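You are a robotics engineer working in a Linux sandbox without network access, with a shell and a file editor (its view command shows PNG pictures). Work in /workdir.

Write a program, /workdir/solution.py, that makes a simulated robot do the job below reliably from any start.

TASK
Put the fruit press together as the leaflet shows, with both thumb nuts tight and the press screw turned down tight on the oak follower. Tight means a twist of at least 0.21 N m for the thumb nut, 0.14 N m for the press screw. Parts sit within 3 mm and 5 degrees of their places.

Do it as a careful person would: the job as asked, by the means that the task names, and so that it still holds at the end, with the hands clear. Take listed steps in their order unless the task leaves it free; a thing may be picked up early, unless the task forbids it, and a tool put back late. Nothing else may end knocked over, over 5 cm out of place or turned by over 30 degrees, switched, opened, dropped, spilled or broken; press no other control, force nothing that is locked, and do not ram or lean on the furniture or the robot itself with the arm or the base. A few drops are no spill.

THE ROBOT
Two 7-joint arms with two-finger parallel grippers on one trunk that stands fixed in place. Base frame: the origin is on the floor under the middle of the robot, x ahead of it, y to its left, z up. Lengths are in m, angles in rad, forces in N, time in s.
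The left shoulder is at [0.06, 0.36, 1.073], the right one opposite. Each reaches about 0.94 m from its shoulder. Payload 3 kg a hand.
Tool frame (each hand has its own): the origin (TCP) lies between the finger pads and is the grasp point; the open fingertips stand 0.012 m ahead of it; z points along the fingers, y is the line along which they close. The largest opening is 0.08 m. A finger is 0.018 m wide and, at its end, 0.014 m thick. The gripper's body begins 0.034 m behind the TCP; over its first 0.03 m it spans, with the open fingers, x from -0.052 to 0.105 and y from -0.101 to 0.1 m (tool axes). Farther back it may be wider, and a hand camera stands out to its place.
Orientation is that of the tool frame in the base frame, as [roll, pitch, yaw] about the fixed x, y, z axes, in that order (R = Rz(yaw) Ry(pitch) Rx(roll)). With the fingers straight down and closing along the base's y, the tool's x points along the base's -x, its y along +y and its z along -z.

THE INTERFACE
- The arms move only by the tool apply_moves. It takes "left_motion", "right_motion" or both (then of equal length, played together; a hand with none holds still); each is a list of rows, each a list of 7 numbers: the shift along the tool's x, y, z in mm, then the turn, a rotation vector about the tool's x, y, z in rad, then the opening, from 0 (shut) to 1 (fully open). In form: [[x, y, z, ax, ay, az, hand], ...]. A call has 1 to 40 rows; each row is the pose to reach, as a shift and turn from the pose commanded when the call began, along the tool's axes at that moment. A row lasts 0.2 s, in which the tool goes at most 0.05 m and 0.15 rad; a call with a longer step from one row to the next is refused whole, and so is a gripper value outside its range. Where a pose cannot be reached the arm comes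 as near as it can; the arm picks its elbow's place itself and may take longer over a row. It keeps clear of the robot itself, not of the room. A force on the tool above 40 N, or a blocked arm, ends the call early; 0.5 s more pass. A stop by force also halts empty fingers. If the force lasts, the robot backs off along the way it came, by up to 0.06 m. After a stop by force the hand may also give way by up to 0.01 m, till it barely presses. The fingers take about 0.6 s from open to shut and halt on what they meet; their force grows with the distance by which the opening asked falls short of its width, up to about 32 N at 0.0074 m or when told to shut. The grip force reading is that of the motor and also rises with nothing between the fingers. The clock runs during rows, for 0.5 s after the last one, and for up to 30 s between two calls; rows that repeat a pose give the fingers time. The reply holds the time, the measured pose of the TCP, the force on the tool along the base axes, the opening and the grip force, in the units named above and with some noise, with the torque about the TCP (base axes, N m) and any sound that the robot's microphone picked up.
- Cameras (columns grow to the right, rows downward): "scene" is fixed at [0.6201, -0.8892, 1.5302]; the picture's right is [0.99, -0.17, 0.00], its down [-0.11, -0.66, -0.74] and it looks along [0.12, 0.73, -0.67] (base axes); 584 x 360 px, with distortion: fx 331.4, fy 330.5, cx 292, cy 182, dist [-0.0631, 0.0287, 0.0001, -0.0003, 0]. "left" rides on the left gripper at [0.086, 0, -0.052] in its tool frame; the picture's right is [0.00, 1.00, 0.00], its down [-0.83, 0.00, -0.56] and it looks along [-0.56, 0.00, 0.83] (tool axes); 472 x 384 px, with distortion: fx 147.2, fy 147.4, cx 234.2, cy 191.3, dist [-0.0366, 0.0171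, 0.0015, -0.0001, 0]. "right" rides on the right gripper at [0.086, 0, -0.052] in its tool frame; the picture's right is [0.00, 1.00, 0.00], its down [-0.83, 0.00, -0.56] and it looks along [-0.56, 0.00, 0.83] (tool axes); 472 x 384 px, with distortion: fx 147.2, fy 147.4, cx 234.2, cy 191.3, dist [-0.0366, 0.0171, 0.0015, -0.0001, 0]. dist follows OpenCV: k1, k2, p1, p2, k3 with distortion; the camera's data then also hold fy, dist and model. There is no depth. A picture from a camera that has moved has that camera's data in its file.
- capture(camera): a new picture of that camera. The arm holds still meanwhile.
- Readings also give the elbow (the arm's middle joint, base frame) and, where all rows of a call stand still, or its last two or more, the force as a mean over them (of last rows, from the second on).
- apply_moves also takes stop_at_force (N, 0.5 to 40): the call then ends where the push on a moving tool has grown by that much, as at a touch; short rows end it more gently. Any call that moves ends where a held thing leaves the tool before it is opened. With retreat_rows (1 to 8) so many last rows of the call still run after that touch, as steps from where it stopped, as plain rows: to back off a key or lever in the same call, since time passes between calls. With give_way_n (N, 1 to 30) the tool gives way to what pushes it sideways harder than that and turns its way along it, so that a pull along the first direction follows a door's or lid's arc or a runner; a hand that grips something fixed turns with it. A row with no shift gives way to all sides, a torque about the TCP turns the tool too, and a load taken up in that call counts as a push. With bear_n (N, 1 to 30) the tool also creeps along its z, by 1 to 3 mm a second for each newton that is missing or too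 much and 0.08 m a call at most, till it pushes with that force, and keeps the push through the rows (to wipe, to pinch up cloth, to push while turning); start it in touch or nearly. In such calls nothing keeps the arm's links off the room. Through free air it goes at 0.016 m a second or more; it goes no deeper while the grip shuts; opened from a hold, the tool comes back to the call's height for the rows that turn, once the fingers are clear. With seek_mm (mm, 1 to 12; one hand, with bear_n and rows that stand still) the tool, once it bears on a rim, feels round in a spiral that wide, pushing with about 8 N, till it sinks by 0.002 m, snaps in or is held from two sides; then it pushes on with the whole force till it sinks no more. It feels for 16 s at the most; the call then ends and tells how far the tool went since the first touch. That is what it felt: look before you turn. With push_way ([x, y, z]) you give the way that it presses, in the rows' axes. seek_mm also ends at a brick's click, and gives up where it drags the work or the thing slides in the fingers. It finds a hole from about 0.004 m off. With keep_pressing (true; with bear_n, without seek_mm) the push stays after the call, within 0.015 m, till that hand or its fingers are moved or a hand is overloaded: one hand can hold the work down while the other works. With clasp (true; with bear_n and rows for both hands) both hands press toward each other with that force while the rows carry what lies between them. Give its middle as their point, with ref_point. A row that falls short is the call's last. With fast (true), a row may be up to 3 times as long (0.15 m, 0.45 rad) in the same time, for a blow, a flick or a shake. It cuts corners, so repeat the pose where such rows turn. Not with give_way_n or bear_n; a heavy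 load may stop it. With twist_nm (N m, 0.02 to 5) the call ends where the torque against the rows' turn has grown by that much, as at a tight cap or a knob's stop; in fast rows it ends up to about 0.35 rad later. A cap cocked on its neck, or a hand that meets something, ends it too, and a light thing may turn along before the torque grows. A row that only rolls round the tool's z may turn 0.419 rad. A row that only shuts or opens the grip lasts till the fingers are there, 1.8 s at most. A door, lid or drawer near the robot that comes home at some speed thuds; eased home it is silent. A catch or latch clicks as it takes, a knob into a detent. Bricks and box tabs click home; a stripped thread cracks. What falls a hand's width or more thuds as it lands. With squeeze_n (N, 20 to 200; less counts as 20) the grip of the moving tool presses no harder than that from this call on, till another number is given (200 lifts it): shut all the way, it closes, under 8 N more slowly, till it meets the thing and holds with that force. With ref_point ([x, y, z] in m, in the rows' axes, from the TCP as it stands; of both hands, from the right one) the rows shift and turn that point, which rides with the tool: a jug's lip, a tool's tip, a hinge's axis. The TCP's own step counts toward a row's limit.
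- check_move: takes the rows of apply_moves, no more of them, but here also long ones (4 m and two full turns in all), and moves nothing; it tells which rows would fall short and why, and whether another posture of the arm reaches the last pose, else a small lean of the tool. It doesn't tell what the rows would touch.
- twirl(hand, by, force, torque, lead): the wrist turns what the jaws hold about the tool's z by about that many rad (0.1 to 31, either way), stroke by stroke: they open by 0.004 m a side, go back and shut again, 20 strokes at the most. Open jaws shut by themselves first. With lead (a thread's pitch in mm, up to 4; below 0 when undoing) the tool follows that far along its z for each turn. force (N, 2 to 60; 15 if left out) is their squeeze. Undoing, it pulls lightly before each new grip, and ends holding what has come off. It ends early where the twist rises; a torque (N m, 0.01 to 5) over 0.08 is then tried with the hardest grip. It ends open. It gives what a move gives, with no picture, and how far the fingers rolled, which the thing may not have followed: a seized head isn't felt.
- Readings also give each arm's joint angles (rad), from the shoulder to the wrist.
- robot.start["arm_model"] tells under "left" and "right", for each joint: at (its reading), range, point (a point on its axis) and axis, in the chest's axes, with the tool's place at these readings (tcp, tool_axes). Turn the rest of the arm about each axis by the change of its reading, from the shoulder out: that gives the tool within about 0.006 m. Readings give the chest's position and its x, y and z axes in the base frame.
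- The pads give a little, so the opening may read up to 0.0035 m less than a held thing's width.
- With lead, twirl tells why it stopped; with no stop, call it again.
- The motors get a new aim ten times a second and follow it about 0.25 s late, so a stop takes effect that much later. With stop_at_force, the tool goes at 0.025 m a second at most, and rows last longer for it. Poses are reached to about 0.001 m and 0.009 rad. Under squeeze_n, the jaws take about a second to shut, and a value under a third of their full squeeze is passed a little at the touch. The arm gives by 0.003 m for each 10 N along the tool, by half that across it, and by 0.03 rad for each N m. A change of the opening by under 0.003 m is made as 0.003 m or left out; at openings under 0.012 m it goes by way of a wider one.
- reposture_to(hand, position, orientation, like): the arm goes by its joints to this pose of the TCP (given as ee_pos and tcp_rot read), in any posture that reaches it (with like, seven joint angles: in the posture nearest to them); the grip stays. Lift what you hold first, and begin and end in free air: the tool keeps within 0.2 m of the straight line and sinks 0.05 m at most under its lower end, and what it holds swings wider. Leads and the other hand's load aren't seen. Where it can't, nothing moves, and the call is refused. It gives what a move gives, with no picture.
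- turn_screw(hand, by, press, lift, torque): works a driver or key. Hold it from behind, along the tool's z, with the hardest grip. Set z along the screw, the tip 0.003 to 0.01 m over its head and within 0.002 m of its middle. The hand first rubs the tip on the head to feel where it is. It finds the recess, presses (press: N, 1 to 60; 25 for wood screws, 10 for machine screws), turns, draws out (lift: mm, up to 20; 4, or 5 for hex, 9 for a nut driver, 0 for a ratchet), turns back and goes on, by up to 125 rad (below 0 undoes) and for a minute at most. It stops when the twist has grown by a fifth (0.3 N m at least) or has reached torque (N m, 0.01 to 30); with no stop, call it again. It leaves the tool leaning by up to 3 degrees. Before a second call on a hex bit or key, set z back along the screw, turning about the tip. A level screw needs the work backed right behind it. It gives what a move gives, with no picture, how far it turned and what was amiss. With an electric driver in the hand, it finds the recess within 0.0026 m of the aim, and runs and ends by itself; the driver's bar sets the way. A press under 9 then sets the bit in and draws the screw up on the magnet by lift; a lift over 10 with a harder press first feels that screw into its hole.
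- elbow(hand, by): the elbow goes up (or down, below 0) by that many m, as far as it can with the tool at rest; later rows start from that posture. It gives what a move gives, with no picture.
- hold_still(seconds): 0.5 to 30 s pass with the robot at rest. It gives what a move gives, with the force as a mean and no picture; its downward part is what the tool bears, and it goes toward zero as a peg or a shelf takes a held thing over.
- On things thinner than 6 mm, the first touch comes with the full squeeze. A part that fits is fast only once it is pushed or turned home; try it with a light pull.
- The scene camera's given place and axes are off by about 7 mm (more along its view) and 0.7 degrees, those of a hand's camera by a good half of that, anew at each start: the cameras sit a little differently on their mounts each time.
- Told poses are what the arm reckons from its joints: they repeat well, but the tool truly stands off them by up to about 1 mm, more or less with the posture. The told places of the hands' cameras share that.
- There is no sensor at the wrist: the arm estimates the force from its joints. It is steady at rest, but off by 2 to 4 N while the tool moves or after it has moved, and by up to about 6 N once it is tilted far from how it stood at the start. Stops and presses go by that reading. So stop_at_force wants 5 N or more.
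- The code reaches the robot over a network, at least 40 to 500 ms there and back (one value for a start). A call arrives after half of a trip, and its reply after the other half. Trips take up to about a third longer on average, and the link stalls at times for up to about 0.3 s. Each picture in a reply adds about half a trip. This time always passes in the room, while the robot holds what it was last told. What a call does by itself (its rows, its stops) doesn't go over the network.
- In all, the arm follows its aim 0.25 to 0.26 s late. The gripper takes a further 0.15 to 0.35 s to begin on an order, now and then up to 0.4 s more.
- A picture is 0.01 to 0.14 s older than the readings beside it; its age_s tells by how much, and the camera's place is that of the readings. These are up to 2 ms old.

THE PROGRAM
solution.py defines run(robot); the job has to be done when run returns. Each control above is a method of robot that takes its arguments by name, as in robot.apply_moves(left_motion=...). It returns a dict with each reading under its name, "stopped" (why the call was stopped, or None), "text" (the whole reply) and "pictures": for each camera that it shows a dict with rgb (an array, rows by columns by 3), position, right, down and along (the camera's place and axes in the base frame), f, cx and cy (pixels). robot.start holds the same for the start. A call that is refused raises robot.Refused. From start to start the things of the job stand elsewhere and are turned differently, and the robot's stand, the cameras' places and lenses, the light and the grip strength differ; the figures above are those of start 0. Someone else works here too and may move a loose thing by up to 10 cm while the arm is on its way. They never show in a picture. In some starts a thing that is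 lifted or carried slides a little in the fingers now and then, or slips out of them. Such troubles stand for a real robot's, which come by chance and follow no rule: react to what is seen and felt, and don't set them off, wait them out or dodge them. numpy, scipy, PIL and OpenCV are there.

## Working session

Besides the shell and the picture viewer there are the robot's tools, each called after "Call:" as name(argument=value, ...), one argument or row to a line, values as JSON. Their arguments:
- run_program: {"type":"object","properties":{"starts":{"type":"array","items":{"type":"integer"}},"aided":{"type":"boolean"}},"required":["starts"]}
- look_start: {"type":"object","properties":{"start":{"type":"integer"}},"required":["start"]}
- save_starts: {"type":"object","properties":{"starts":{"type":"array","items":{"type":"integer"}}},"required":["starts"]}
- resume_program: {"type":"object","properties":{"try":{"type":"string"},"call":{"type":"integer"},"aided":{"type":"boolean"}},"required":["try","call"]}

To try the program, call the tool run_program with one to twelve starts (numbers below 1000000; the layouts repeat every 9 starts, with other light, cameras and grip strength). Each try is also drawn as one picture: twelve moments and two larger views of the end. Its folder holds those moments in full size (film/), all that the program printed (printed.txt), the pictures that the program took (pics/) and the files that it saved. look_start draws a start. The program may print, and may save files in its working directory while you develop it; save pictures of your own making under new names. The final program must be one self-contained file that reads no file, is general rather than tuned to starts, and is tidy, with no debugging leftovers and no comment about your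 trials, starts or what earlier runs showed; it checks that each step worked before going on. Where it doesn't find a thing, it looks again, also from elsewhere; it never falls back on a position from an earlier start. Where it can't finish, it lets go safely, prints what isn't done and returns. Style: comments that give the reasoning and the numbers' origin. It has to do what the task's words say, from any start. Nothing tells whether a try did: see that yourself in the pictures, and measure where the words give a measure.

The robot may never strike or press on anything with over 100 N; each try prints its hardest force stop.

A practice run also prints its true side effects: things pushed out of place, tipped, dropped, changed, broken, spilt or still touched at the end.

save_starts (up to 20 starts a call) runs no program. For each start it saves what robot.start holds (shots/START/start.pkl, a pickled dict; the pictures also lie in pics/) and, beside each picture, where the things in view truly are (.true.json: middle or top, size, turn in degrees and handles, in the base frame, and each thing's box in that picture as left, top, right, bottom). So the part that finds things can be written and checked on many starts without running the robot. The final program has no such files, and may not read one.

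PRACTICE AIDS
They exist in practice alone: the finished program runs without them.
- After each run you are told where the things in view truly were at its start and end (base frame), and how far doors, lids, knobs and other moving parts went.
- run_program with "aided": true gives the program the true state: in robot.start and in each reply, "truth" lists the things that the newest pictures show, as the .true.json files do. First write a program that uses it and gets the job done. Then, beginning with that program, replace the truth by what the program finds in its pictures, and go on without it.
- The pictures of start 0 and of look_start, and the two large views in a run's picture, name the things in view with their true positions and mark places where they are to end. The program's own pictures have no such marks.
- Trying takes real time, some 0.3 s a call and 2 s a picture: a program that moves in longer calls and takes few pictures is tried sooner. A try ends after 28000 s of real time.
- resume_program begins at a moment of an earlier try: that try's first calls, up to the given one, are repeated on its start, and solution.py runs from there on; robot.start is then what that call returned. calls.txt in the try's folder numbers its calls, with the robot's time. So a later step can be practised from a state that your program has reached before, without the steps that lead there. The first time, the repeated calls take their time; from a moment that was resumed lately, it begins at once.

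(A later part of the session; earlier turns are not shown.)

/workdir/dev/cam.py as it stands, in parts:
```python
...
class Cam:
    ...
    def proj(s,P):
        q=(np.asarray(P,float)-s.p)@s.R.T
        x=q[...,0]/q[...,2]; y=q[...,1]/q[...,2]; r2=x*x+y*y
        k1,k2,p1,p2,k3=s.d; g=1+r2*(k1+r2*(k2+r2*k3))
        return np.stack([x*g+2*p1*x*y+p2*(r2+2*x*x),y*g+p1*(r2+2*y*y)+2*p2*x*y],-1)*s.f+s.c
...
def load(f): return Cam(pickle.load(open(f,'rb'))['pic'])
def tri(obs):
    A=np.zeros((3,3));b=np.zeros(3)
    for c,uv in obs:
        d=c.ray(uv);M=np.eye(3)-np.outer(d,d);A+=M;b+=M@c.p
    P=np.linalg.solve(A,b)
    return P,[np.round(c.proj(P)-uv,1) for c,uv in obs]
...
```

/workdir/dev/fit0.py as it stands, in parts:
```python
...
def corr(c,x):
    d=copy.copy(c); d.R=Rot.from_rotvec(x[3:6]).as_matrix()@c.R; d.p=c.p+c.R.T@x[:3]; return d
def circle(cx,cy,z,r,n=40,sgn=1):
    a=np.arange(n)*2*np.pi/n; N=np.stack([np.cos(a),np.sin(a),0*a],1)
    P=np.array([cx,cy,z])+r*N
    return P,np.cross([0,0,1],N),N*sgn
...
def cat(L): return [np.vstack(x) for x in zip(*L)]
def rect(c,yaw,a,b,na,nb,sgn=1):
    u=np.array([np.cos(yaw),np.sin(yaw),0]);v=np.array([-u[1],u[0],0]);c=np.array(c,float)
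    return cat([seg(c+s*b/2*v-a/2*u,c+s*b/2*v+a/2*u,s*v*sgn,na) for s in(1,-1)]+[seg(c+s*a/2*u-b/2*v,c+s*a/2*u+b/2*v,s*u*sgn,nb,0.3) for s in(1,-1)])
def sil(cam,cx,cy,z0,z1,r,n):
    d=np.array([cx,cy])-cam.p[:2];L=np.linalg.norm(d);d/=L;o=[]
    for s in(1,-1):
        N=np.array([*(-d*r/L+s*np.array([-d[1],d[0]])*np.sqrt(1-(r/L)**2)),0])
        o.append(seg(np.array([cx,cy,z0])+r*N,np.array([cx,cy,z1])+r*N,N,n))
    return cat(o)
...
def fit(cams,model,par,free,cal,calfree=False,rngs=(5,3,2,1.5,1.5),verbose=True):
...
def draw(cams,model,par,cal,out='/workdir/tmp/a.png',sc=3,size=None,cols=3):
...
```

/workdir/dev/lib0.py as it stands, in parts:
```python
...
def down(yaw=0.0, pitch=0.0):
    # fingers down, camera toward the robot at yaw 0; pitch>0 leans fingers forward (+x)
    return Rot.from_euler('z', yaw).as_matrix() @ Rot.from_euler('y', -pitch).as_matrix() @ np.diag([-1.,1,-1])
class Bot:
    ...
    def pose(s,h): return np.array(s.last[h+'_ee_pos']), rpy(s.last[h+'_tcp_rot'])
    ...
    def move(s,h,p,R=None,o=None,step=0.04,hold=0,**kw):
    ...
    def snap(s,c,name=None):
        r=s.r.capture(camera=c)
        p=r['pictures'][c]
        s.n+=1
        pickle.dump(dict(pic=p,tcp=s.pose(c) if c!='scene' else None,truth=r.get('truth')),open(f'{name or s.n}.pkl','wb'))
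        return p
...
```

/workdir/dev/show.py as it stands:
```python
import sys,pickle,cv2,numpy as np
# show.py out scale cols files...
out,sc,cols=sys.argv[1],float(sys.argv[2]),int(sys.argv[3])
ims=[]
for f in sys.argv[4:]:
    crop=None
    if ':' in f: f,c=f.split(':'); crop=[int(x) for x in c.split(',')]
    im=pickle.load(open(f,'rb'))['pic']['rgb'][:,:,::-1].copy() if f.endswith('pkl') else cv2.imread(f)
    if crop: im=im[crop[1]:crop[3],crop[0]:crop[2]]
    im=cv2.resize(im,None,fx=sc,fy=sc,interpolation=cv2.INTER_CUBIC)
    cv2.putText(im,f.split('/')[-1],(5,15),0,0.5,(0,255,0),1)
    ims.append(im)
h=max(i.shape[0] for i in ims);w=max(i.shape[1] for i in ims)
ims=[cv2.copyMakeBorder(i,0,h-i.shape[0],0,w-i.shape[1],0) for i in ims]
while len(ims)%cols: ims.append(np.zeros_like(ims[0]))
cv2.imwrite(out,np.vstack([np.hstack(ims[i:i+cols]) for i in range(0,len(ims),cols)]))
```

View /workdir/tmp/a.png

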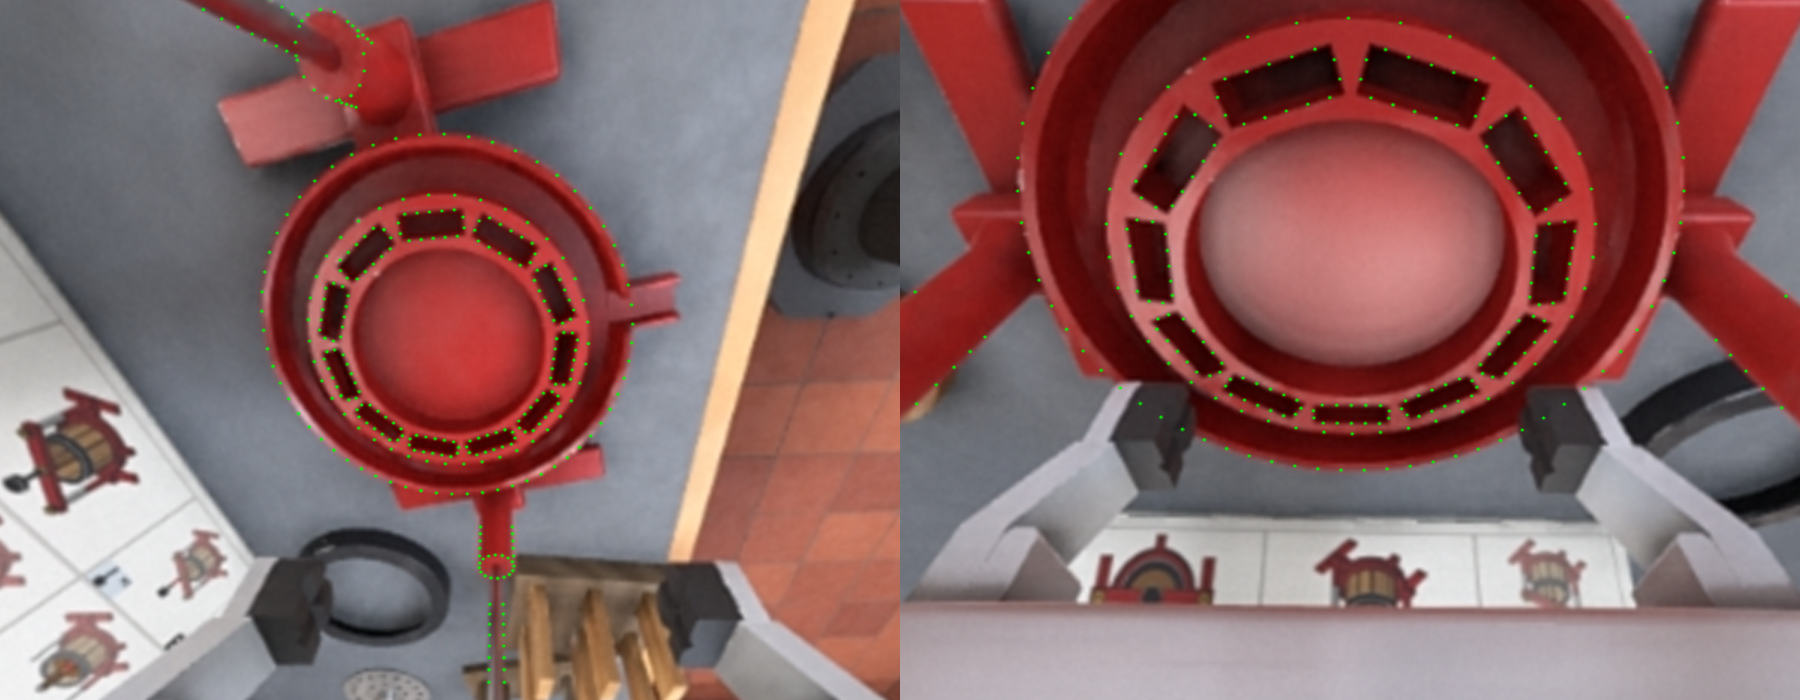

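```bash
cd /workdir/runs/005_start0; python3 ../../dev/show.py ../../tmp/a.png 2 2 r20.pkl:0,0,472,310 r24.pkl:0,0,472,310 r26.pkl:0,0,472,310 l06.pkl:0,0,472,310 l03.pkl:0,0,472,310 l11.pkl:0,0,472,310
```

```text
(no output)
```

View /workdir/tmp/a.png

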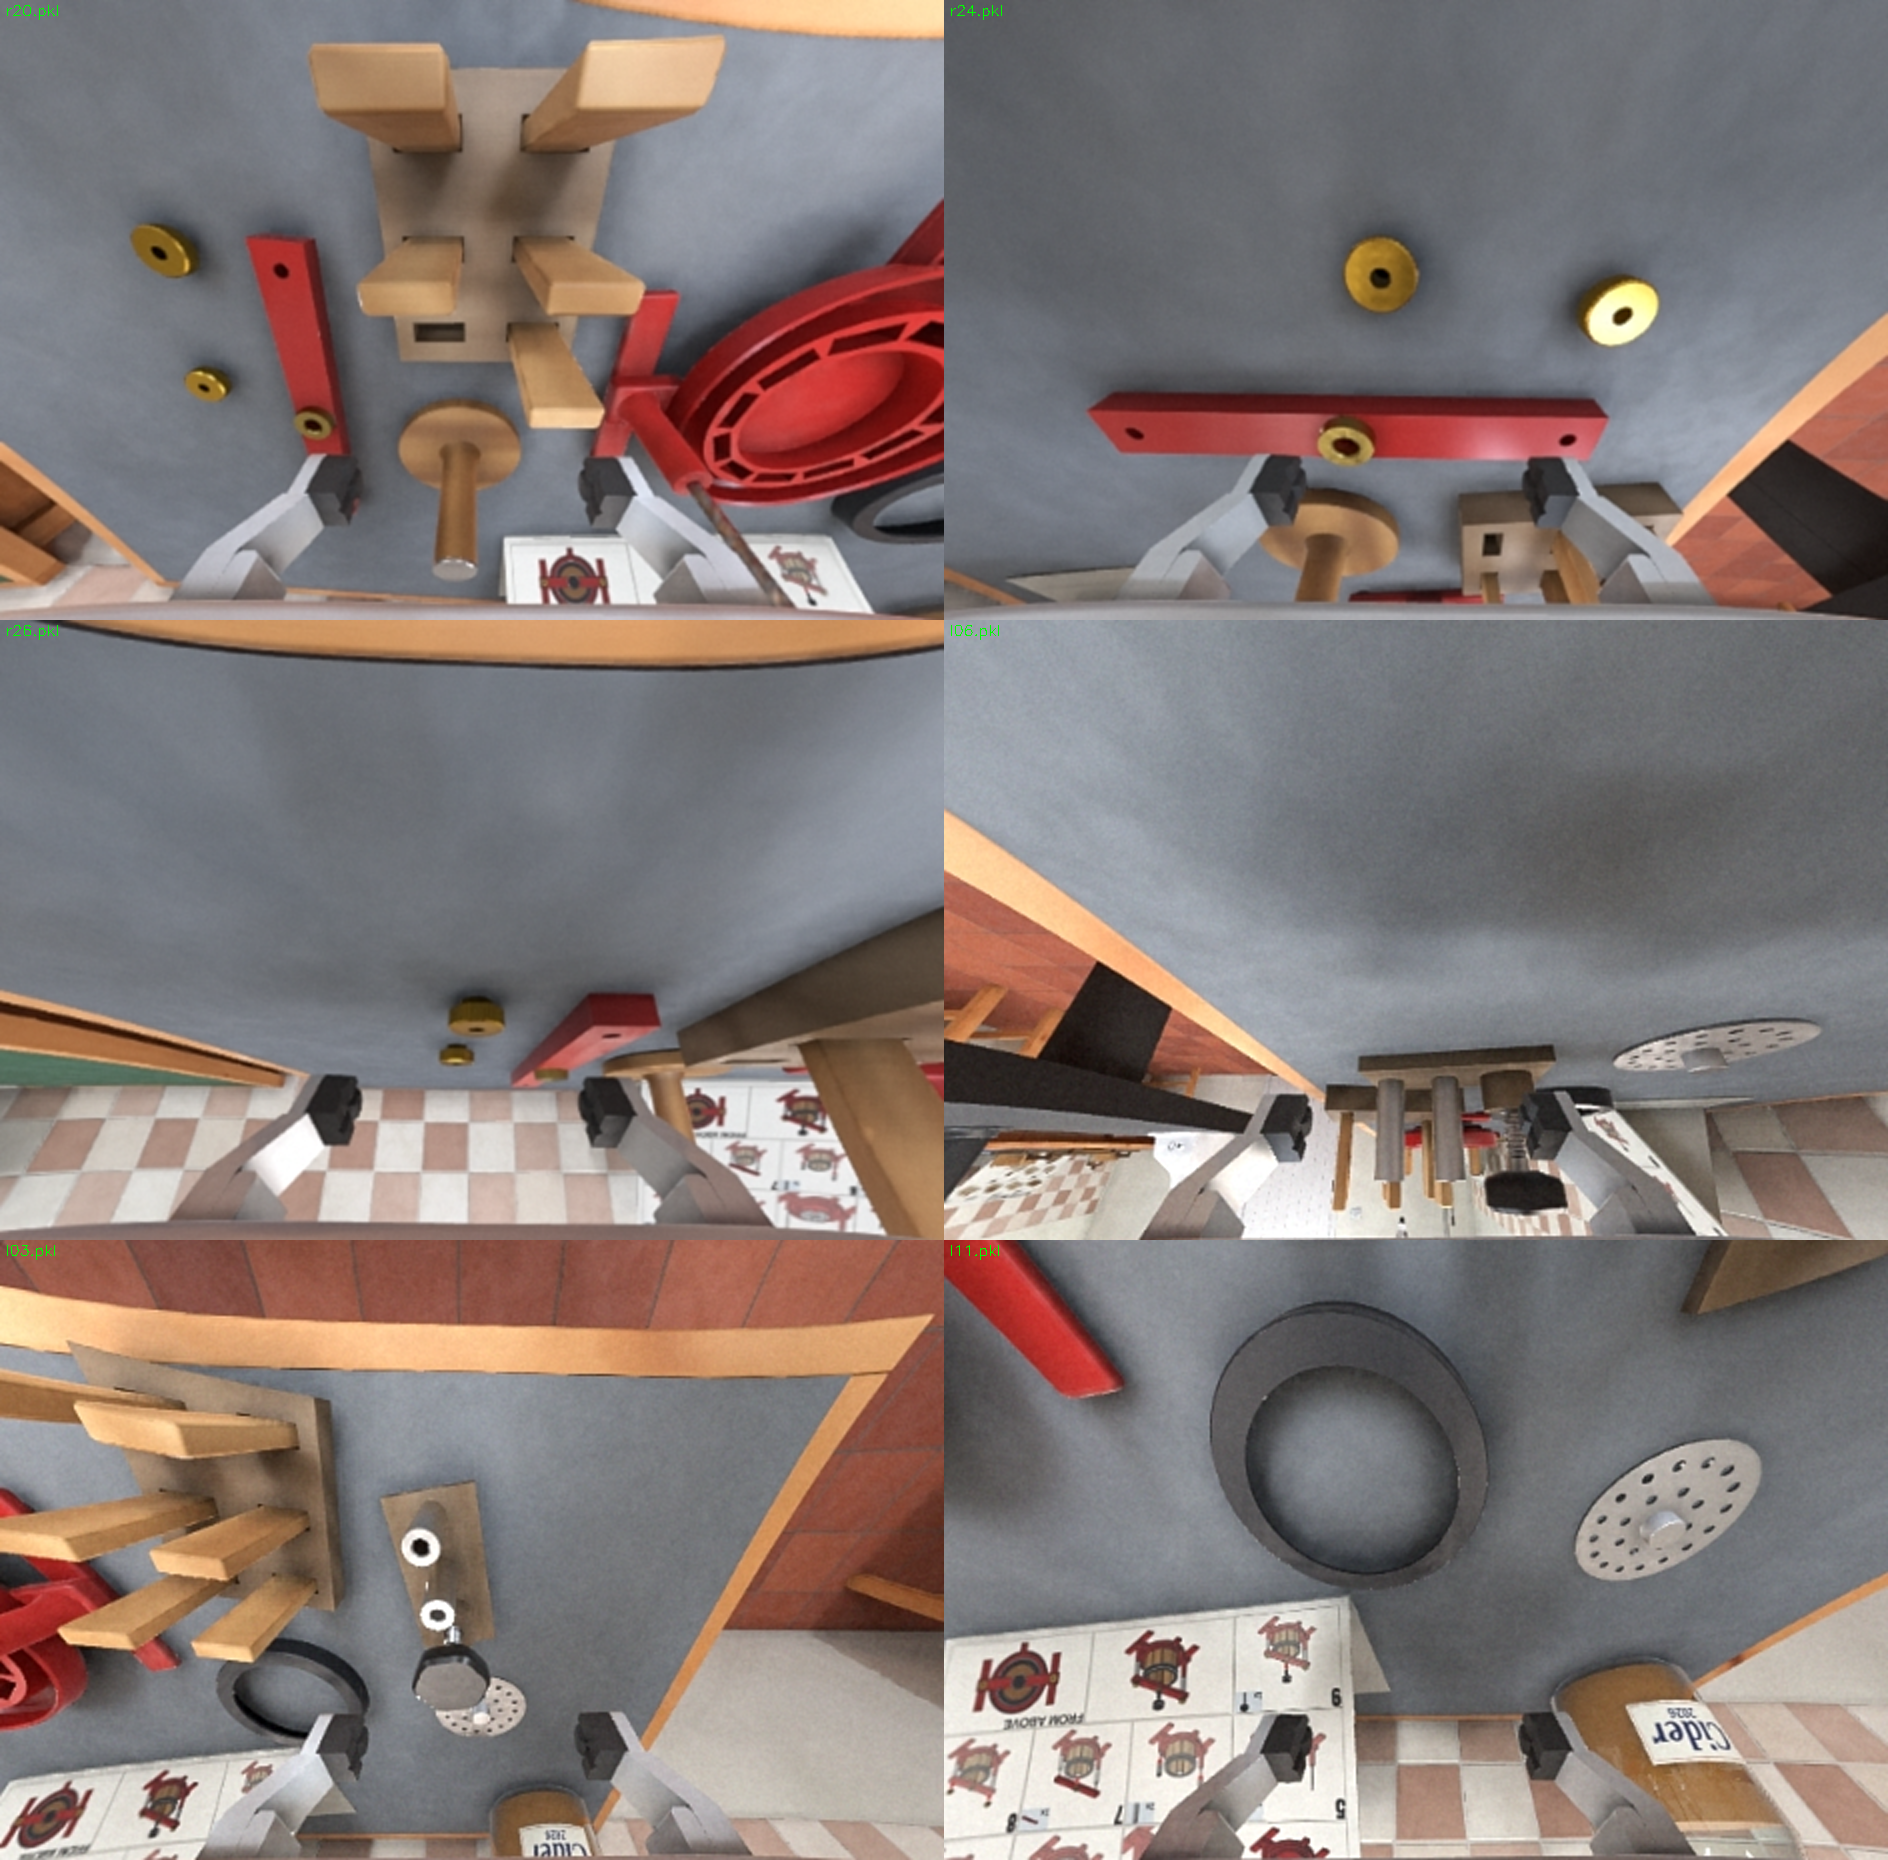

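```bash
cd /workdir; cat > tmp/fp.py <<'E'
import sys; sys.path.insert(0,'dev')
from fit0 import *
r='runs/005_start0/'
R=[load(r+f'r{k:02d}.pkl') for k in range(28)]; L=[load(r+f'l{k:02d}.pkl') for k in range(13)]
pb,cr=pickle.load(open('tmp/base.pk','rb'))
h=lambda x,y:np.array([x%944,y%620])/2-0.25
c20,c24=corr(R[20],cr),corr(R[24],cr)
print('nutA',tri([(c20,h(159,253)),(c24,h(1622,316))]))
print('nutB',tri([(c20,h(204,387)),(c24,h(1380,278))]))
print('hole',tri([(c20,h(281,271)),(c24,h(1568,440))]))
print('boss',tri([(c20,h(313,425)),(c24,h(1346,446))]))
def nut(p,c): return [(circle(p['x'],p['y'],p['z'],p['r'],24),None),(circle(p['x'],p['y'],p['z'],p['h'],10),(1,1,0))]
for x,y in [tri([(c20,h(159,253)),(c24,h(1622,316))])[0][:2],tri([(c20,h(204,387)),(c24,h(1380,278))])[0][:2]]:
    fit([R[i] for i in(17,18,20,23,24,25)],nut,dict(x=x,y=y,z=0.752,r=0.016,h=0.004),['x','y','z','r','h'],cr,rngs=(2,1.5,1.5))
def bar(p,c):
    u=np.array([np.cos(p['a']),np.sin(p['a'])]);o=[(rect([p['x'],p['y'],p['z']],p['a'],p['L'],p['W'],20,4),None)]
    for s in(1,-1): o.append((circle(p['x']+s*p['d']*u[0],p['y']+s*p['d']*u[1],p['z'],p['h'],10),(1,0,0)))
    o+=[(circle(p['x'],p['y'],p['zb'],p['rb'],16),None),(circle(p['x'],p['y'],p['zb'],p['hb'],12),(1,1,0))]
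    return o
p=dict(x=0.838,y=-0.424,a=0,z=0.756,L=0.286,W=0.034,d=0.125,h=0.005,zb=0.766,rb=0.014,hb=0.007)
pbar,_=fit([R[i] for i in(17,18,20,22,23,24,25)],bar,p,list(p),cr,rngs=(2,1.5,1.5))
def fol(p,c): return [(circle(p['x'],p['y'],p['z'],p['r'],40),None),(circle(p['x'],p['y'],p['zt'],p['rt'],16),None),(sil(c,p['x'],p['y'],0.78,0.85,p['rs'],8),None)]
p=dict(x=0.87,y=-0.297,z=0.752,r=0.058,zt=0.858,rt=0.015,rs=0.014)
fit([R[i] for i in(0,17,18,20,21,22,23)],fol,p,list(p),cr,rngs=(3,2,1.5))
def rack(p,c):
    o=[]
    for i in(-1,0,1):
        for j in(-1,1):
            if p['n']==5 and i==1 and j==-1: continue
            ca,sa=np.cos(p['a']),np.sin(p['a'])
            o.append(rect([p['x']+i*p['dx']*ca-j*p['dy']/2*sa,p['y']+i*p['dx']*sa+j*p['dy']/2*ca,p['z']],p['a']+np.pi/2,p['w'],p['t'],6,2,-1))
    return [(cat(o),(1,.5,0))]
p=dict(x=0.686,y=-0.2965,a=np.radians(6),dx=0.052,dy=0.062,z=0.853,w=0.032,t=0.012,n=5)
fit([R[i] for i in(17,18,19,20)],rack,p,list(p)[:-1],cr,rngs=(2,1.5,1.5))
# left hand
def left(p,c):
    o=rack(dict(x=p['rx'],y=p['ry'],a=p['ra'],dx=0.052,dy=0.062,z=p['rz'],w=0.032,t=0.012,n=6),c)
    o+=[(circle(p['hx'],p['hy'],p['hz'],p['hi'],40),None),(circle(p['hx'],p['hy'],p['hz'],p['ho'],40),None),(circle(p['dx'],p['dy'],p['dz'],p['dr'],30),None)]
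    Lk=[]
    for k in range(11):
        a=pb['yaw']+k*2*np.pi/11
        Lk.append(rect([pb['x']+pb['rs']*np.cos(a),pb['y']+pb['rs']*np.sin(a),pb['zr']],a+np.pi/2,pb['w'],pb['t'],3,1))
    return o+[(cat(Lk),(1,0,0))]
p=dict(rx=0.673,ry=0.250,ra=np.radians(-9),rz=0.853,hx=0.88,hy=0.216,hz=0.761,hi=0.06,ho=0.078,dx=0.91,dy=0.425,dz=0.743,dr=0.0545)
LL=[L[i] for i in(0,1,2,3,8,9,10,11,12)]
p,cl=fit(LL,left,p,['hi'],np.zeros(6),True,rngs=(5,4,3))
p,cl=fit(LL,left,p,list(p),cl,True,rngs=(3,2,1.5))
pickle.dump(cl,open('tmp/cl.pk','wb'))
l3,l6=corr(L[3],cl),corr(L[6],cl)
for nm,a,b in[('sl1',(421,1547),(1388,1181)),('sl2',(437,1615),(1449,1181)),('knob',(451,1682),(1526,1207)),('disck',(482,1718),(1707,1066))]: print(nm,tri([(l3,h(*a)),(l6,h(*b))]))
draw([L[i] for i in(1,9)],left,p,cl,sc=2,cols=2)
E
time python3 tmp/fp.py
```

```text
nutA (array([ 0.71038531, -0.49686373,  0.75572361]), [array([-0.5, -0.3]), array([-0.6,  0.2])])
nutB (array([ 0.81480649, -0.51156736,  0.75504213]), [array([-0. , -0.1]), array([-0.1,  0.1])])
hole (array([ 0.71278828, -0.42307203,  0.75781728]), [array([-0.4, -0.5]), array([-0.6,  0.2])])
boss (array([ 0.83791006, -0.4235057 ,  0.76448586]), [array([-0. , -0.2]), array([-0.3,  0.2])])
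n 170 mad 0.308 {'x': 0.7105, 'y': -0.497, 'z': 0.7556, 'r': 0.0144, 'h': 0.0037}
n 170 mad 0.341 {'x': 0.8145, 'y': -0.5117, 'z': 0.7549, 'r': 0.0147, 'h': 0.004}
n 548 mad 0.186 {'x': 0.838, 'y': -0.4237, 'a': -0.0042, 'z': 0.7573, 'L': 0.2853, 'W': 0.0337, 'd': 0.1248, 'h': 0.0044, 'zb': 0.7653, 'rb': 0.015, 'hb': 0.0069}
n 474 mad 0.175 {'x': 0.8705, 'y': -0.2966, 'z': 0.7547, 'r': 0.0577, 'zt': 0.8571, 'rt': 0.0149, 'rs': 0.0143}
n 313 mad 0.292 {'x': 0.6861, 'y': -0.296, 'a': 0.1106, 'dx': 0.052, 'dy': 0.0621, 'z': 0.8521, 'w': 0.0307, 't': 0.011}
n 1584 mad 0.327 {'hi': 0.0605}
cal [-0.0014, -0.0019, -0.0106, -0.0064, -0.0067, -0.0064]
n 1572 mad 0.218 {'rx': 0.6728, 'ry': 0.25, 'ra': -0.1626, 'rz': 0.8523, 'hx': 0.8804, 'hy': 0.2157, 'hz': 0.7606, 'hi': 0.0607, 'ho': 0.0769, 'dx': 0.9103, 'dy': 0.4246, 'dz': 0.7432, 'dr': 0.0544}
cal [-0.001, -0.0023, -0.0102, -0.0055, -0.0056, -0.007]
sl1 (array([0.68075555, 0.3849332 , 0.82418   ]), [array([ 0. , -0.3]), array([0.2, 0.1])])
sl2 (array([0.72418011, 0.39086231, 0.82444979]), [array([-0. , -0.3]), array([0.2, 0.1])])
knob (array([0.77143487, 0.3989182 , 0.83811759]), [array([0.4, 1.3]), array([-1.3, -1.2])])
disck (array([0.91098741, 0.42622704, 0.75499276]), [array([-0.1, -0.2]), array([0.5, 0.3])])
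real	0m12.735s
user	0m15.558s
sys	0m0.092s
```

View /workdir/tmp/a.png

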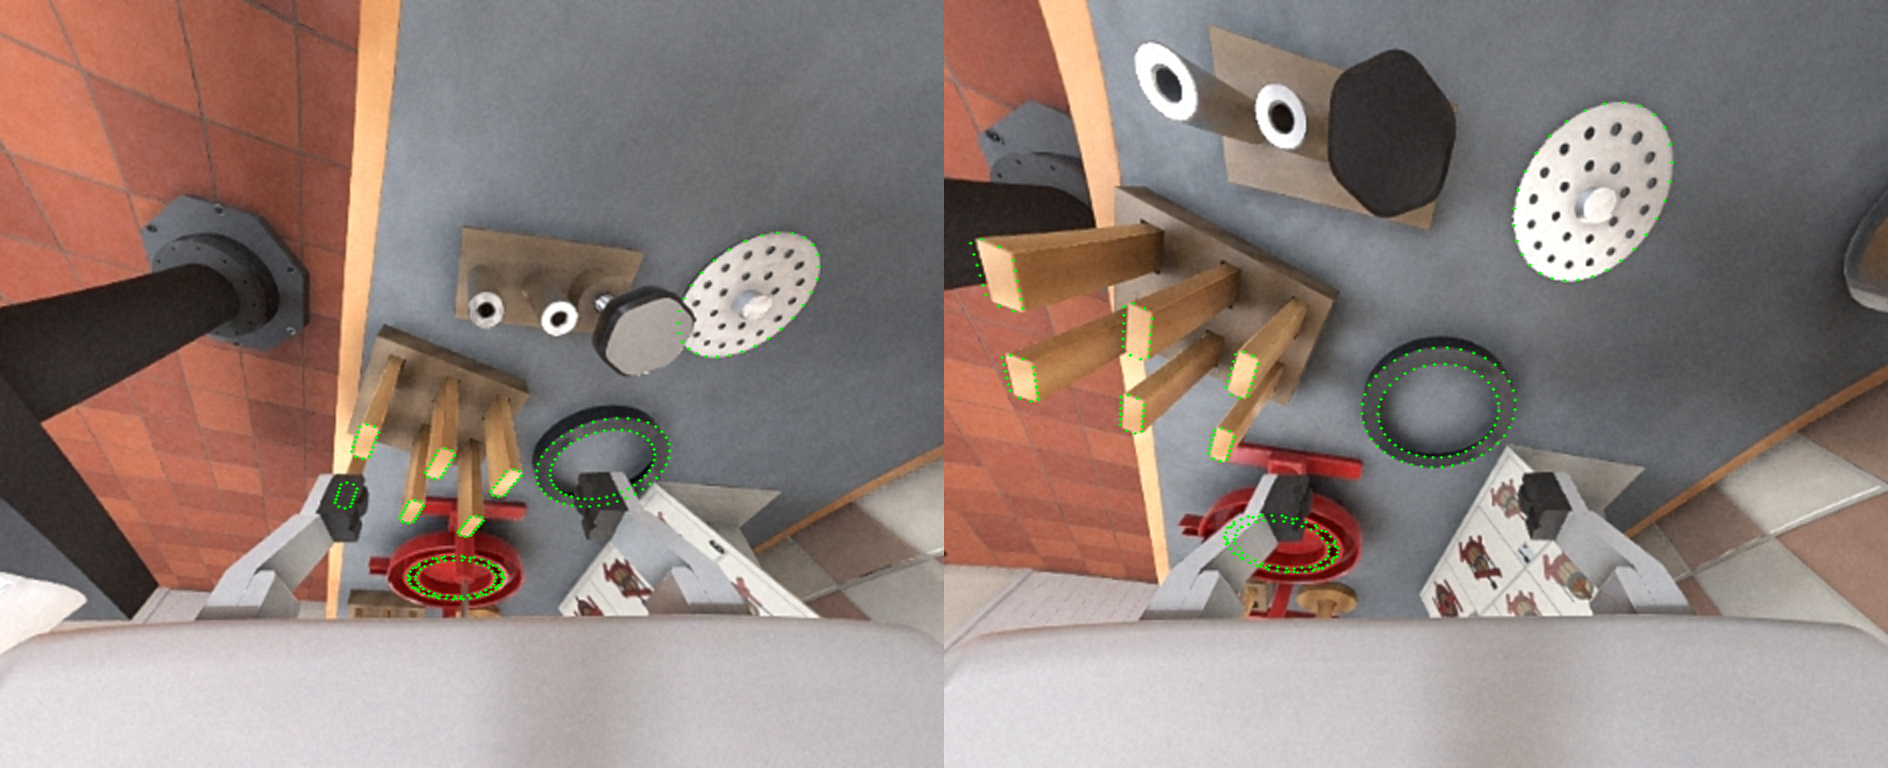

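```bash
cd /workdir; cat > tmp/o.py <<'E'
import sys; sys.path.insert(0,'dev')
from fit0 import *
r='runs/005_start0/'
R=[load(r+f'r{k:02d}.pkl') for k in range(28)]; L=[load(r+f'l{k:02d}.pkl') for k in range(13)]
pb,cr=pickle.load(open('tmp/base.pk','rb')); cl=pickle.load(open('tmp/cl.pk','rb'))
def plane(c,O,u,v,ar,br,res=0.0002,g=0.01):
    a=np.arange(*ar,res);b=np.arange(*br,res)[::-1];A,B=np.meshgrid(a,b)
    P=np.array(O)+A[...,None]*np.array(u)+B[...,None]*np.array(v)
    uv=c.proj(P).astype(np.float32); im=cv2.remap(c.rgb,uv[...,0],uv[...,1],cv2.INTER_CUBIC)[:,:,::-1].copy()
    for x in np.arange(np.ceil(ar[0]/g)*g,ar[1],g):
        for y in np.arange(np.ceil(br[0]/g)*g,br[1],g): cv2.circle(im,(int((x-ar[0])/res),int((br[1]-y)/res)),2 if abs(x)>1e-6 and abs(y)>1e-6 else 4,(0,255,0),-1)
    return im
if __name__=='__main__':
    u=np.array([np.cos(pb['yaw']),np.sin(pb['yaw']),0]);v=np.cross([0,0,1],u);O=np.array([pb['x'],pb['y'],0.74]);Z=[0,0,1]
    a=plane(corr(R[14],cr),O-0.133*u,v,Z,(-.045,.045),(-.01,.11))
    b=plane(corr(R[2],cr),O-0.133*u+[0,0,0.037],u,v,(-.03,.06),(-.06,.06))
    d=np.array([0.77143-0.68076,0.3989-0.3849,0]);d/=np.linalg.norm(d)
    c=plane(corr(L[6],cl),[0.72418,0.39086,0.74],d,Z,(-.07,.09),(-.01,.11))
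    e=plane(corr(L[9],cl),[0.769,0.3975,0.839],[1,0,0],[0,1,0],(-.045,.045),(-.06,.06))
    f=plane(corr(R[15],cr),O+0.125*v+[0,0,.05],v,Z,(-.045,.045),(-.01,.11))
    g=plane(corr(R[14],cr),O,v,Z,(-.16,.16),(-.01,.11),)
    h=plane(corr(L[6],cl),[0.9103,0.4246,0.74],[1,0,0],Z,(-.06,.05),(-.01,.11))
    top=np.hstack([a,b,c,e]);bot=np.hstack([g,h]); w=min(top.shape[1],bot.shape[1])
    cv2.imwrite('tmp/a.png',cv2.resize(top,None,fx=.8,fy=.8))
E
python3 tmp/o.py
```

```text
(no output)
```

View /workdir/tmp/a.png

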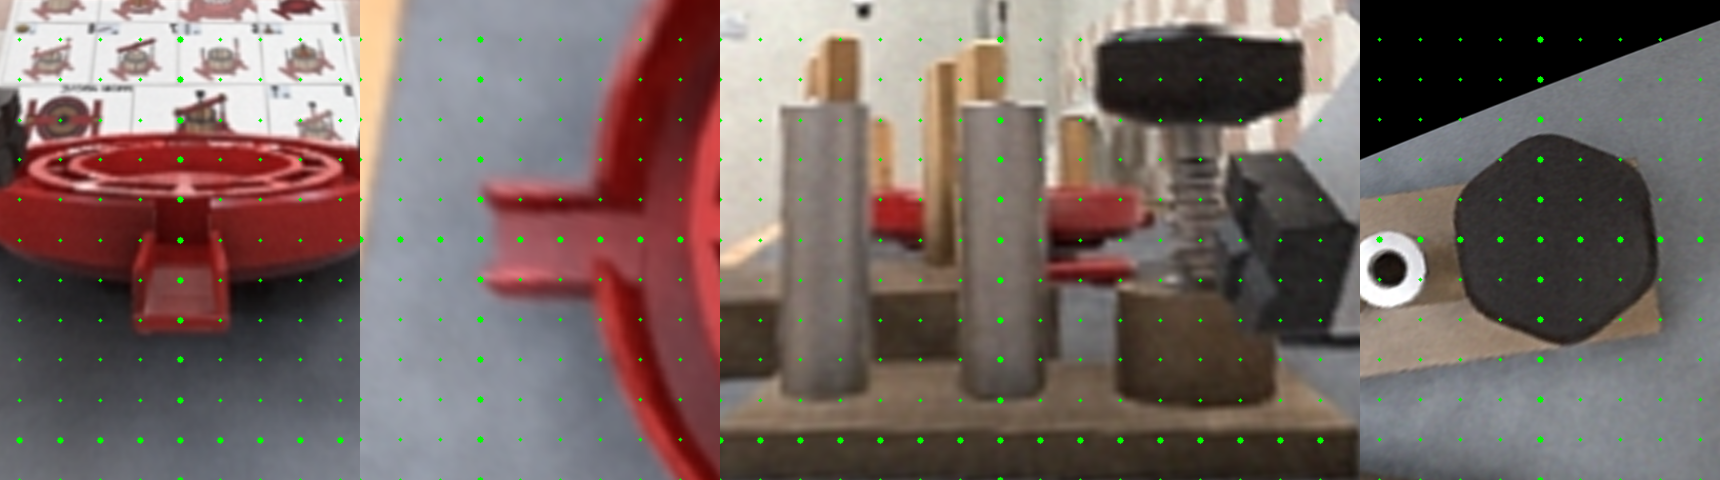

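```bash
cd /workdir; cat > dev/e3.py <<'E'
def run(robot):
    b=Bot(robot)
    A=np.array([0.7669,-0.0409,0]);yaw=0.152;u=np.array([np.cos(yaw),np.sin(yaw),0]);Z=np.array([0,0,1.])
    def P(r): print(r['time'],r['right_ee_pos'],r['right_tcp_rot'],r['right_wrist_force'],r['right_ft_torque'],r['right_gripper_width'],r['right_finger_force'],r['stopped'])
    b.move('right',A+Z*0.98,down(yaw),0)
    b.move('right',A+Z*0.80,down(yaw),0,hold=2)
    r=b.move('right',A+Z*0.76,down(yaw),0,stop_at_force=6);P(r);print(r['text'])
    b.move('right',A+Z*0.81,down(yaw),0)
    b.move('right',A-0.16*u+Z*0.81,down(yaw),0)
    b.move('right',A-0.16*u+Z*0.76,down(yaw),0,hold=2)
    r=b.move('right',A-0.16*u+Z*0.73,down(yaw),0,stop_at_force=6);P(r)
    b.move('right',A-0.16*u+Z*0.81,down(yaw),0.6)
    b.move('right',A-0.122*u+Z*0.81,down(yaw),0.6)
    b.move('right',A-0.122*u+Z*0.774,down(yaw),0.6)
    r=b.move('right',A-0.122*u+Z*0.774,down(yaw),0,hold=5);P(r)
    for d in(0.005,0.02,0.05,0.08):
        r=b.move('right',A-(0.122+d)*u+Z*0.774,down(yaw),0,step=0.005);P(r)
        if r['stopped']: break
    p,R=b.pose('right')
    r=b.move('right',p,R,0.6,hold=3);P(r)
    b.move('right',p+Z*0.2,R,1)
    b.snap('right','a')
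E
cat dev/lib0.py dev/e3.py > solution.py
```

```text
(no output)
```

Call:
run_program(
  starts=[0],
)

```text
start 0: the program ran to its end; ended at 27 s after 17 calls; force stops 0; side effects: none; picture: runs/006_start0/film.png
truly, at the start (base frame, m): press base middle [0.753, -0.043, 0.843], turned -81.0 degrees; pierced drain disc middle [0.91, 0.425, 0.748], turned -96.0 degrees; basket stave middle [0.627, 0.289, 0.8], turned -99.0 degrees; basket stave middle [0.616, 0.228, 0.8], turned -99.0 degrees; basket stave middle [0.678, 0.281, 0.8], turned -99.0 degrees; basket stave middle [0.668, 0.22, 0.8], turned -99.0 degrees; basket stave middle [0.729, 0.272, 0.8], turned -99.0 degrees; basket stave middle [0.719, 0.211, 0.8], turned -99.0 degrees; basket stave middle [0.631, -0.271, 0.8], turned -84.0 degrees; basket stave middle [0.638, -0.333, 0.8], turned -84.0 degrees; basket stave middle [0.683, -0.266, 0.8], turned -84.0 degrees; basket stave middle [0.689, -0.327, 0.8], turned -84.0 degrees; basket stave middle [0.734, -0.26, 0.8], turned -84.0 degrees; black hoop middle [0.88, 0.216, 0.75], turned -91.0 degrees; oak follower middle [0.87, -0.297, 0.799], turned -83.0 degrees; red crossbar middle [0.838, -0.424, 0.753], turned 0.0 degrees
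truly, at the end (base frame, m): press base middle [0.724, -0.049, 0.843], turned -81.0 degrees; pierced drain disc middle [0.91, 0.425, 0.748], turned -96.0 degrees; basket stave middle [0.627, 0.289, 0.8], turned -99.0 degrees; basket stave middle [0.616, 0.228, 0.8], turned -99.0 degrees; basket stave middle [0.678, 0.281, 0.8], turned -99.0 degrees; basket stave middle [0.668, 0.22, 0.8], turned -99.0 degrees; basket stave middle [0.729, 0.272, 0.8], turned -99.0 degrees; basket stave middle [0.719, 0.211, 0.8], turned -99.0 degrees; basket stave middle [0.631, -0.271, 0.8], turned -84.0 degrees; basket stave middle [0.638, -0.333, 0.8], turned -84.0 degrees; basket stave middle [0.683, -0.266, 0.8], turned -84.0 degrees; basket stave middle [0.689, -0.327, 0.8], turned -84.0 degrees; basket stave middle [0.734, -0.26, 0.8], turned -84.0 degrees; black hoop middle [0.88, 0.216, 0.75], turned -91.0 degrees; oak follower middle [0.87, -0.297, 0.799], turned -83.0 degrees; red crossbar middle [0.838, -0.424, 0.753], turned 0.0 degrees
ol changed by as much as was asked; the commanded pose now lies on the row's line, as far along as the tool got
6.1 [0.7674, -0.0405, 0.7827] [3.141, 0.001, -2.99] [0.1, 0.3, 0.2] [0.08, -0.03, 0.11] 0.0 25.4 stopped in row 1 (right hand): the force on the tool changed by as much as was asked; the commanded pose now lies on the row's line, as far along as the tool got
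time: 6.1
left_ee_pos: [0.3406, 0.6725, 1.0218]
left_tcp_rot: [-3.141, 0.0, 3.141]
left_wrist_force: [-1.1, 1.8, 1.5]
left_ft_torque: [-0.2, -0.01, 0.13]
left_gripper_width: 0.0799
left_finger_force: 0.0
left_joint angles: [-0.848, -0.323, 0.009, 2.553, 0.003, 0.911, -0.841]
left_elbow: [0.0459, 0.3431, 1.3991]
right_ee_pos: [0.7674, -0.0405, 0.7827]
right_tcp_rot: [3.141, 0.001, -2.99]
right_wrist_force: [0.1, 0.3, 0.2]
right_ft_torque: [0.08, -0.03, 0.11]
right_gripper_width: 0.0
right_finger_force: 25.4
right_joint angles: [0.356, 1.143, 0.117, 1.009, -0.127, 0.995, 0.323]
right_elbow: [0.3581, -0.2389, 1.1301]
right joints allow a turn about the tool's z of: [1.92, -4.189]
chest position: [0.0001, -0.0003, 1.073]
chest axes: [[1.0, 0.0, 0.0], [0.0, 1.0, 0.0], [0.0, 0.0, 1.0]]
stopped in row 1 (right hand): the force on the tool changed by as much as was asked; the commanded pose now lies on the row's line, as far along as the tool got
STOP stopped in row 1 (right hand): the force on the tool changed by as much as was asked; the commanded pose now lies on the row's line, as far along as the tool got
12.9 [0.6085, -0.0651, 0.7526] [-3.14, -0.002, -2.99] [0.3, 0.2, -0.1] [0.08, -0.05, 0.22] 0.0 24.6 stopped in row 1 (right hand): the force on the tool changed by as much as was asked; the commanded pose now lies on the row's line, as far along as the tool got
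18.2 [0.6472, -0.0589, 0.774] [3.141, 0.0, -2.991] [0.5, -0.5, -0.6] [-0.25, -0.28, -0.02] 0.0241 31.8 None
19.3 [0.6472, -0.0589, 0.774] [-3.142, 0.004, -2.992] [20.2, 6.3, -0.9] [-0.3, 0.13, 0.14] 0.0241 32.2 None
20.9 [0.6272, -0.0637, 0.7747] [3.141, 0.01, -2.986] [23.9, 5.8, -0.5] [-0.52, 0.11, 0.25] 0.0241 31.9 None
STOP stopped in row 7 (right hand): the held thing left the tool; the commanded pose is now the measured one
23.2 [0.5895, -0.0672, 0.7743] [-3.14, -0.009, -2.986] [-0.4, -0.4, 0.0] [0.11, -0.11, 0.04] 0.0 23.8 stopped in row 7 (right hand): the held thing left the tool; the commanded pose is now the measured one
25.2 [0.5893, -0.067, 0.7741] [-3.14, -0.009, -2.986] [-0.5, -0.3, 0.2] [0.07, -0.09, 0.04] 0.0479 0.0 None
```

```bash
cd /workdir; cat > dev/e3.py <<'E'
def run(robot):
    b=Bot(robot)
    A=np.array([0.7669,-0.0409,0]);yaw=0.152;u=np.array([1,0,0]);Z=np.array([0,0,1.])
    def P(r): print(r['time'],r['right_ee_pos'],r['right_tcp_rot'],r['right_wrist_force'],r['right_ft_torque'],r['right_gripper_width'],r['right_finger_force'],r['stopped'])
    b.move('right',A+Z*0.98,down(0),0.3)
    b.move('right',A+Z*0.786,down(0),0.3,hold=2)
    for d in(0.03,0.05,0.08,0.13):
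        r=b.move('right',A-d*u+Z*0.786,down(0),0.3,step=0.005);P(r)
        if r['stopped']: break
    r=b.move('right',A-0.115*u+Z*0.786,down(0),0.3,step=0.005);P(r)
    p,R=b.pose('right')
    b.move('right',p+Z*0.2,R,1)
    b.snap('right','a')
E
cat dev/lib0.py dev/e3.py > solution.py
```

```text
(no output)
```

Call:
run_program(
  starts=[0],
)

```text
start 0: the program ran to its end; ended at 13 s after 8 calls; force stops 2, the hardest at 43 N; side effects: none; picture: runs/007_start0/film.png
truly, at the start (base frame, m): press base middle [0.753, -0.043, 0.843], turned -81.0 degrees; pierced drain disc middle [0.91, 0.425, 0.748], turned -96.0 degrees; basket stave middle [0.627, 0.289, 0.8], turned -99.0 degrees; basket stave middle [0.616, 0.228, 0.8], turned -99.0 degrees; basket stave middle [0.678, 0.281, 0.8], turned -99.0 degrees; basket stave middle [0.668, 0.22, 0.8], turned -99.0 degrees; basket stave middle [0.729, 0.272, 0.8], turned -99.0 degrees; basket stave middle [0.719, 0.211, 0.8], turned -99.0 degrees; basket stave middle [0.631, -0.271, 0.8], turned -84.0 degrees; basket stave middle [0.638, -0.333, 0.8], turned -84.0 degrees; basket stave middle [0.683, -0.266, 0.8], turned -84.0 degrees; basket stave middle [0.689, -0.327, 0.8], turned -84.0 degrees; basket stave middle [0.734, -0.26, 0.8], turned -84.0 degrees; black hoop middle [0.88, 0.216, 0.75], turned -91.0 degrees; oak follower middle [0.87, -0.297, 0.799], turned -83.0 degrees; red crossbar middle [0.838, -0.424, 0.753], turned 0.0 degrees
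truly, at the end (base frame, m): press base middle [0.727, -0.047, 0.843], turned -83.0 degrees; pierced drain disc middle [0.91, 0.425, 0.748], turned -96.0 degrees; basket stave middle [0.627, 0.289, 0.8], turned -99.0 degrees; basket stave middle [0.616, 0.228, 0.8], turned -99.0 degrees; basket stave middle [0.678, 0.281, 0.8], turned -99.0 degrees; basket stave middle [0.668, 0.22, 0.8], turned -99.0 degrees; basket stave middle [0.729, 0.272, 0.8], turned -99.0 degrees; basket stave middle [0.719, 0.211, 0.8], turned -99.0 degrees; basket stave middle [0.631, -0.271, 0.8], turned -84.0 degrees; basket stave middle [0.638, -0.333, 0.8], turned -84.0 degrees; basket stave middle [0.683, -0.266, 0.8], turned -84.0 degrees; basket stave middle [0.689, -0.327, 0.8], turned -84.0 degrees; basket stave middle [0.734, -0.26, 0.8], turned -84.0 degrees; black hoop middle [0.88, 0.216, 0.75], turned -91.0 degrees; oak follower middle [0.87, -0.297, 0.799], turned -83.0 degrees; red crossbar middle [0.838, -0.424, 0.753], turned 0.0 degrees
6.3 [0.7367, -0.0411, 0.7873] [-3.142, 0.003, 3.142] [0.4, 0.6, -0.5] [0.13, 0.03, 0.18] 0.0244 0.1 None
7.8 [0.7247, -0.0411, 0.786] [3.135, 0.005, -3.126] [26.2, 4.6, -7.0] [0.15, 0.04, 0.73] 0.0238 0.1 None
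STOP stopped in row 4 (right hand): the force on the tool passed its limit at 42 N (the readings are from after the stop); the commanded pose is now the measured one
9.2 [0.7144, -0.0419, 0.7872] [3.129, 0.011, -3.117] [2.3, -0.8, -0.5] [0.06, 0.15, 0.09] 0.0241 0.1 stopped in row 4 (right hand): the force on the tool passed its limit at 42 N (the readings are from after the stop); the commanded pose is now the measured one
STOP stopped in row 7 (right hand): the force on the tool passed its limit at 43 N (the readings are from after the stop); the commanded pose is now the measured one
11.1 [0.7011, -0.0435, 0.7882] [3.123, 0.025, -3.108] [1.1, -0.2, -1.6] [0.11, -0.08, 0.13] 0.0244 0.1 stopped in row 7 (right hand): the force on the tool passed its limit at 43 N (the readings are from after the stop); the commanded pose is now the measured one
```

```bash
cd /workdir; cat >> dev/lib0.py <<'E'
def rel(b,h,d,n=1,hold=0,w=(0,0,0),**kw):
    R=b.pose(h)[1]; d=R.T@np.array(d,float)*1000; w=R.T@np.array(w,float)
    rows=[[*map(float,d*k/n),*map(float,w*k/n),float(b.open[h])] for k in range(1,n+1)]
    b.last=b.r.apply_moves(**{h+'_motion':rows+[rows[-1]]*hold},**kw); return b.last
def P(r,h='right',t=''): print(t,r['time'],r[h+'_ee_pos'],r[h+'_tcp_rot'],r[h+'_wrist_force'],r[h+'_ft_torque'],r[h+'_gripper_width'],r[h+'_finger_force'],(r['stopped'] or '')[:90])
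Z=np.array([0,0,1.])
E
cat > dev/e3.py <<'E'
def run(robot):
    b=Bot(robot)
    A=np.array([0.7669,-0.0409,0]);yaw=0.152;u=np.array([1,0,0])
    b.move('right',A+Z*0.98,down(0),0.0)
    for T in (A+Z*0.85,A+Z*0.85+[-0.03,0.01,0],A+Z*0.787-0.04*u):
      for i in range(3):
        r=b.move('right',T,down(0),0.0); p,R=b.pose('right'); print(np.round((p-T)*1000,2),np.round(Rot.from_matrix(R@down(0).T).as_rotvec()*1000,1),r['right_wrist_force'])
    for i in range(9):
        r=rel(b,'right',-0.004*u,4);P(r)
        if r['stopped']: break
    for i in range(3):
        r=rel(b,'right',-0.025*u,12);P(r)
        if r['stopped']: break
    r=rel(b,'right',0.015*u,2);P(r)
    p,R=b.pose('right')
    b.move('right',p+Z*0.2,R,1)
E
cat dev/lib0.py dev/e3.py > solution.py
```

```text
(no output)
```

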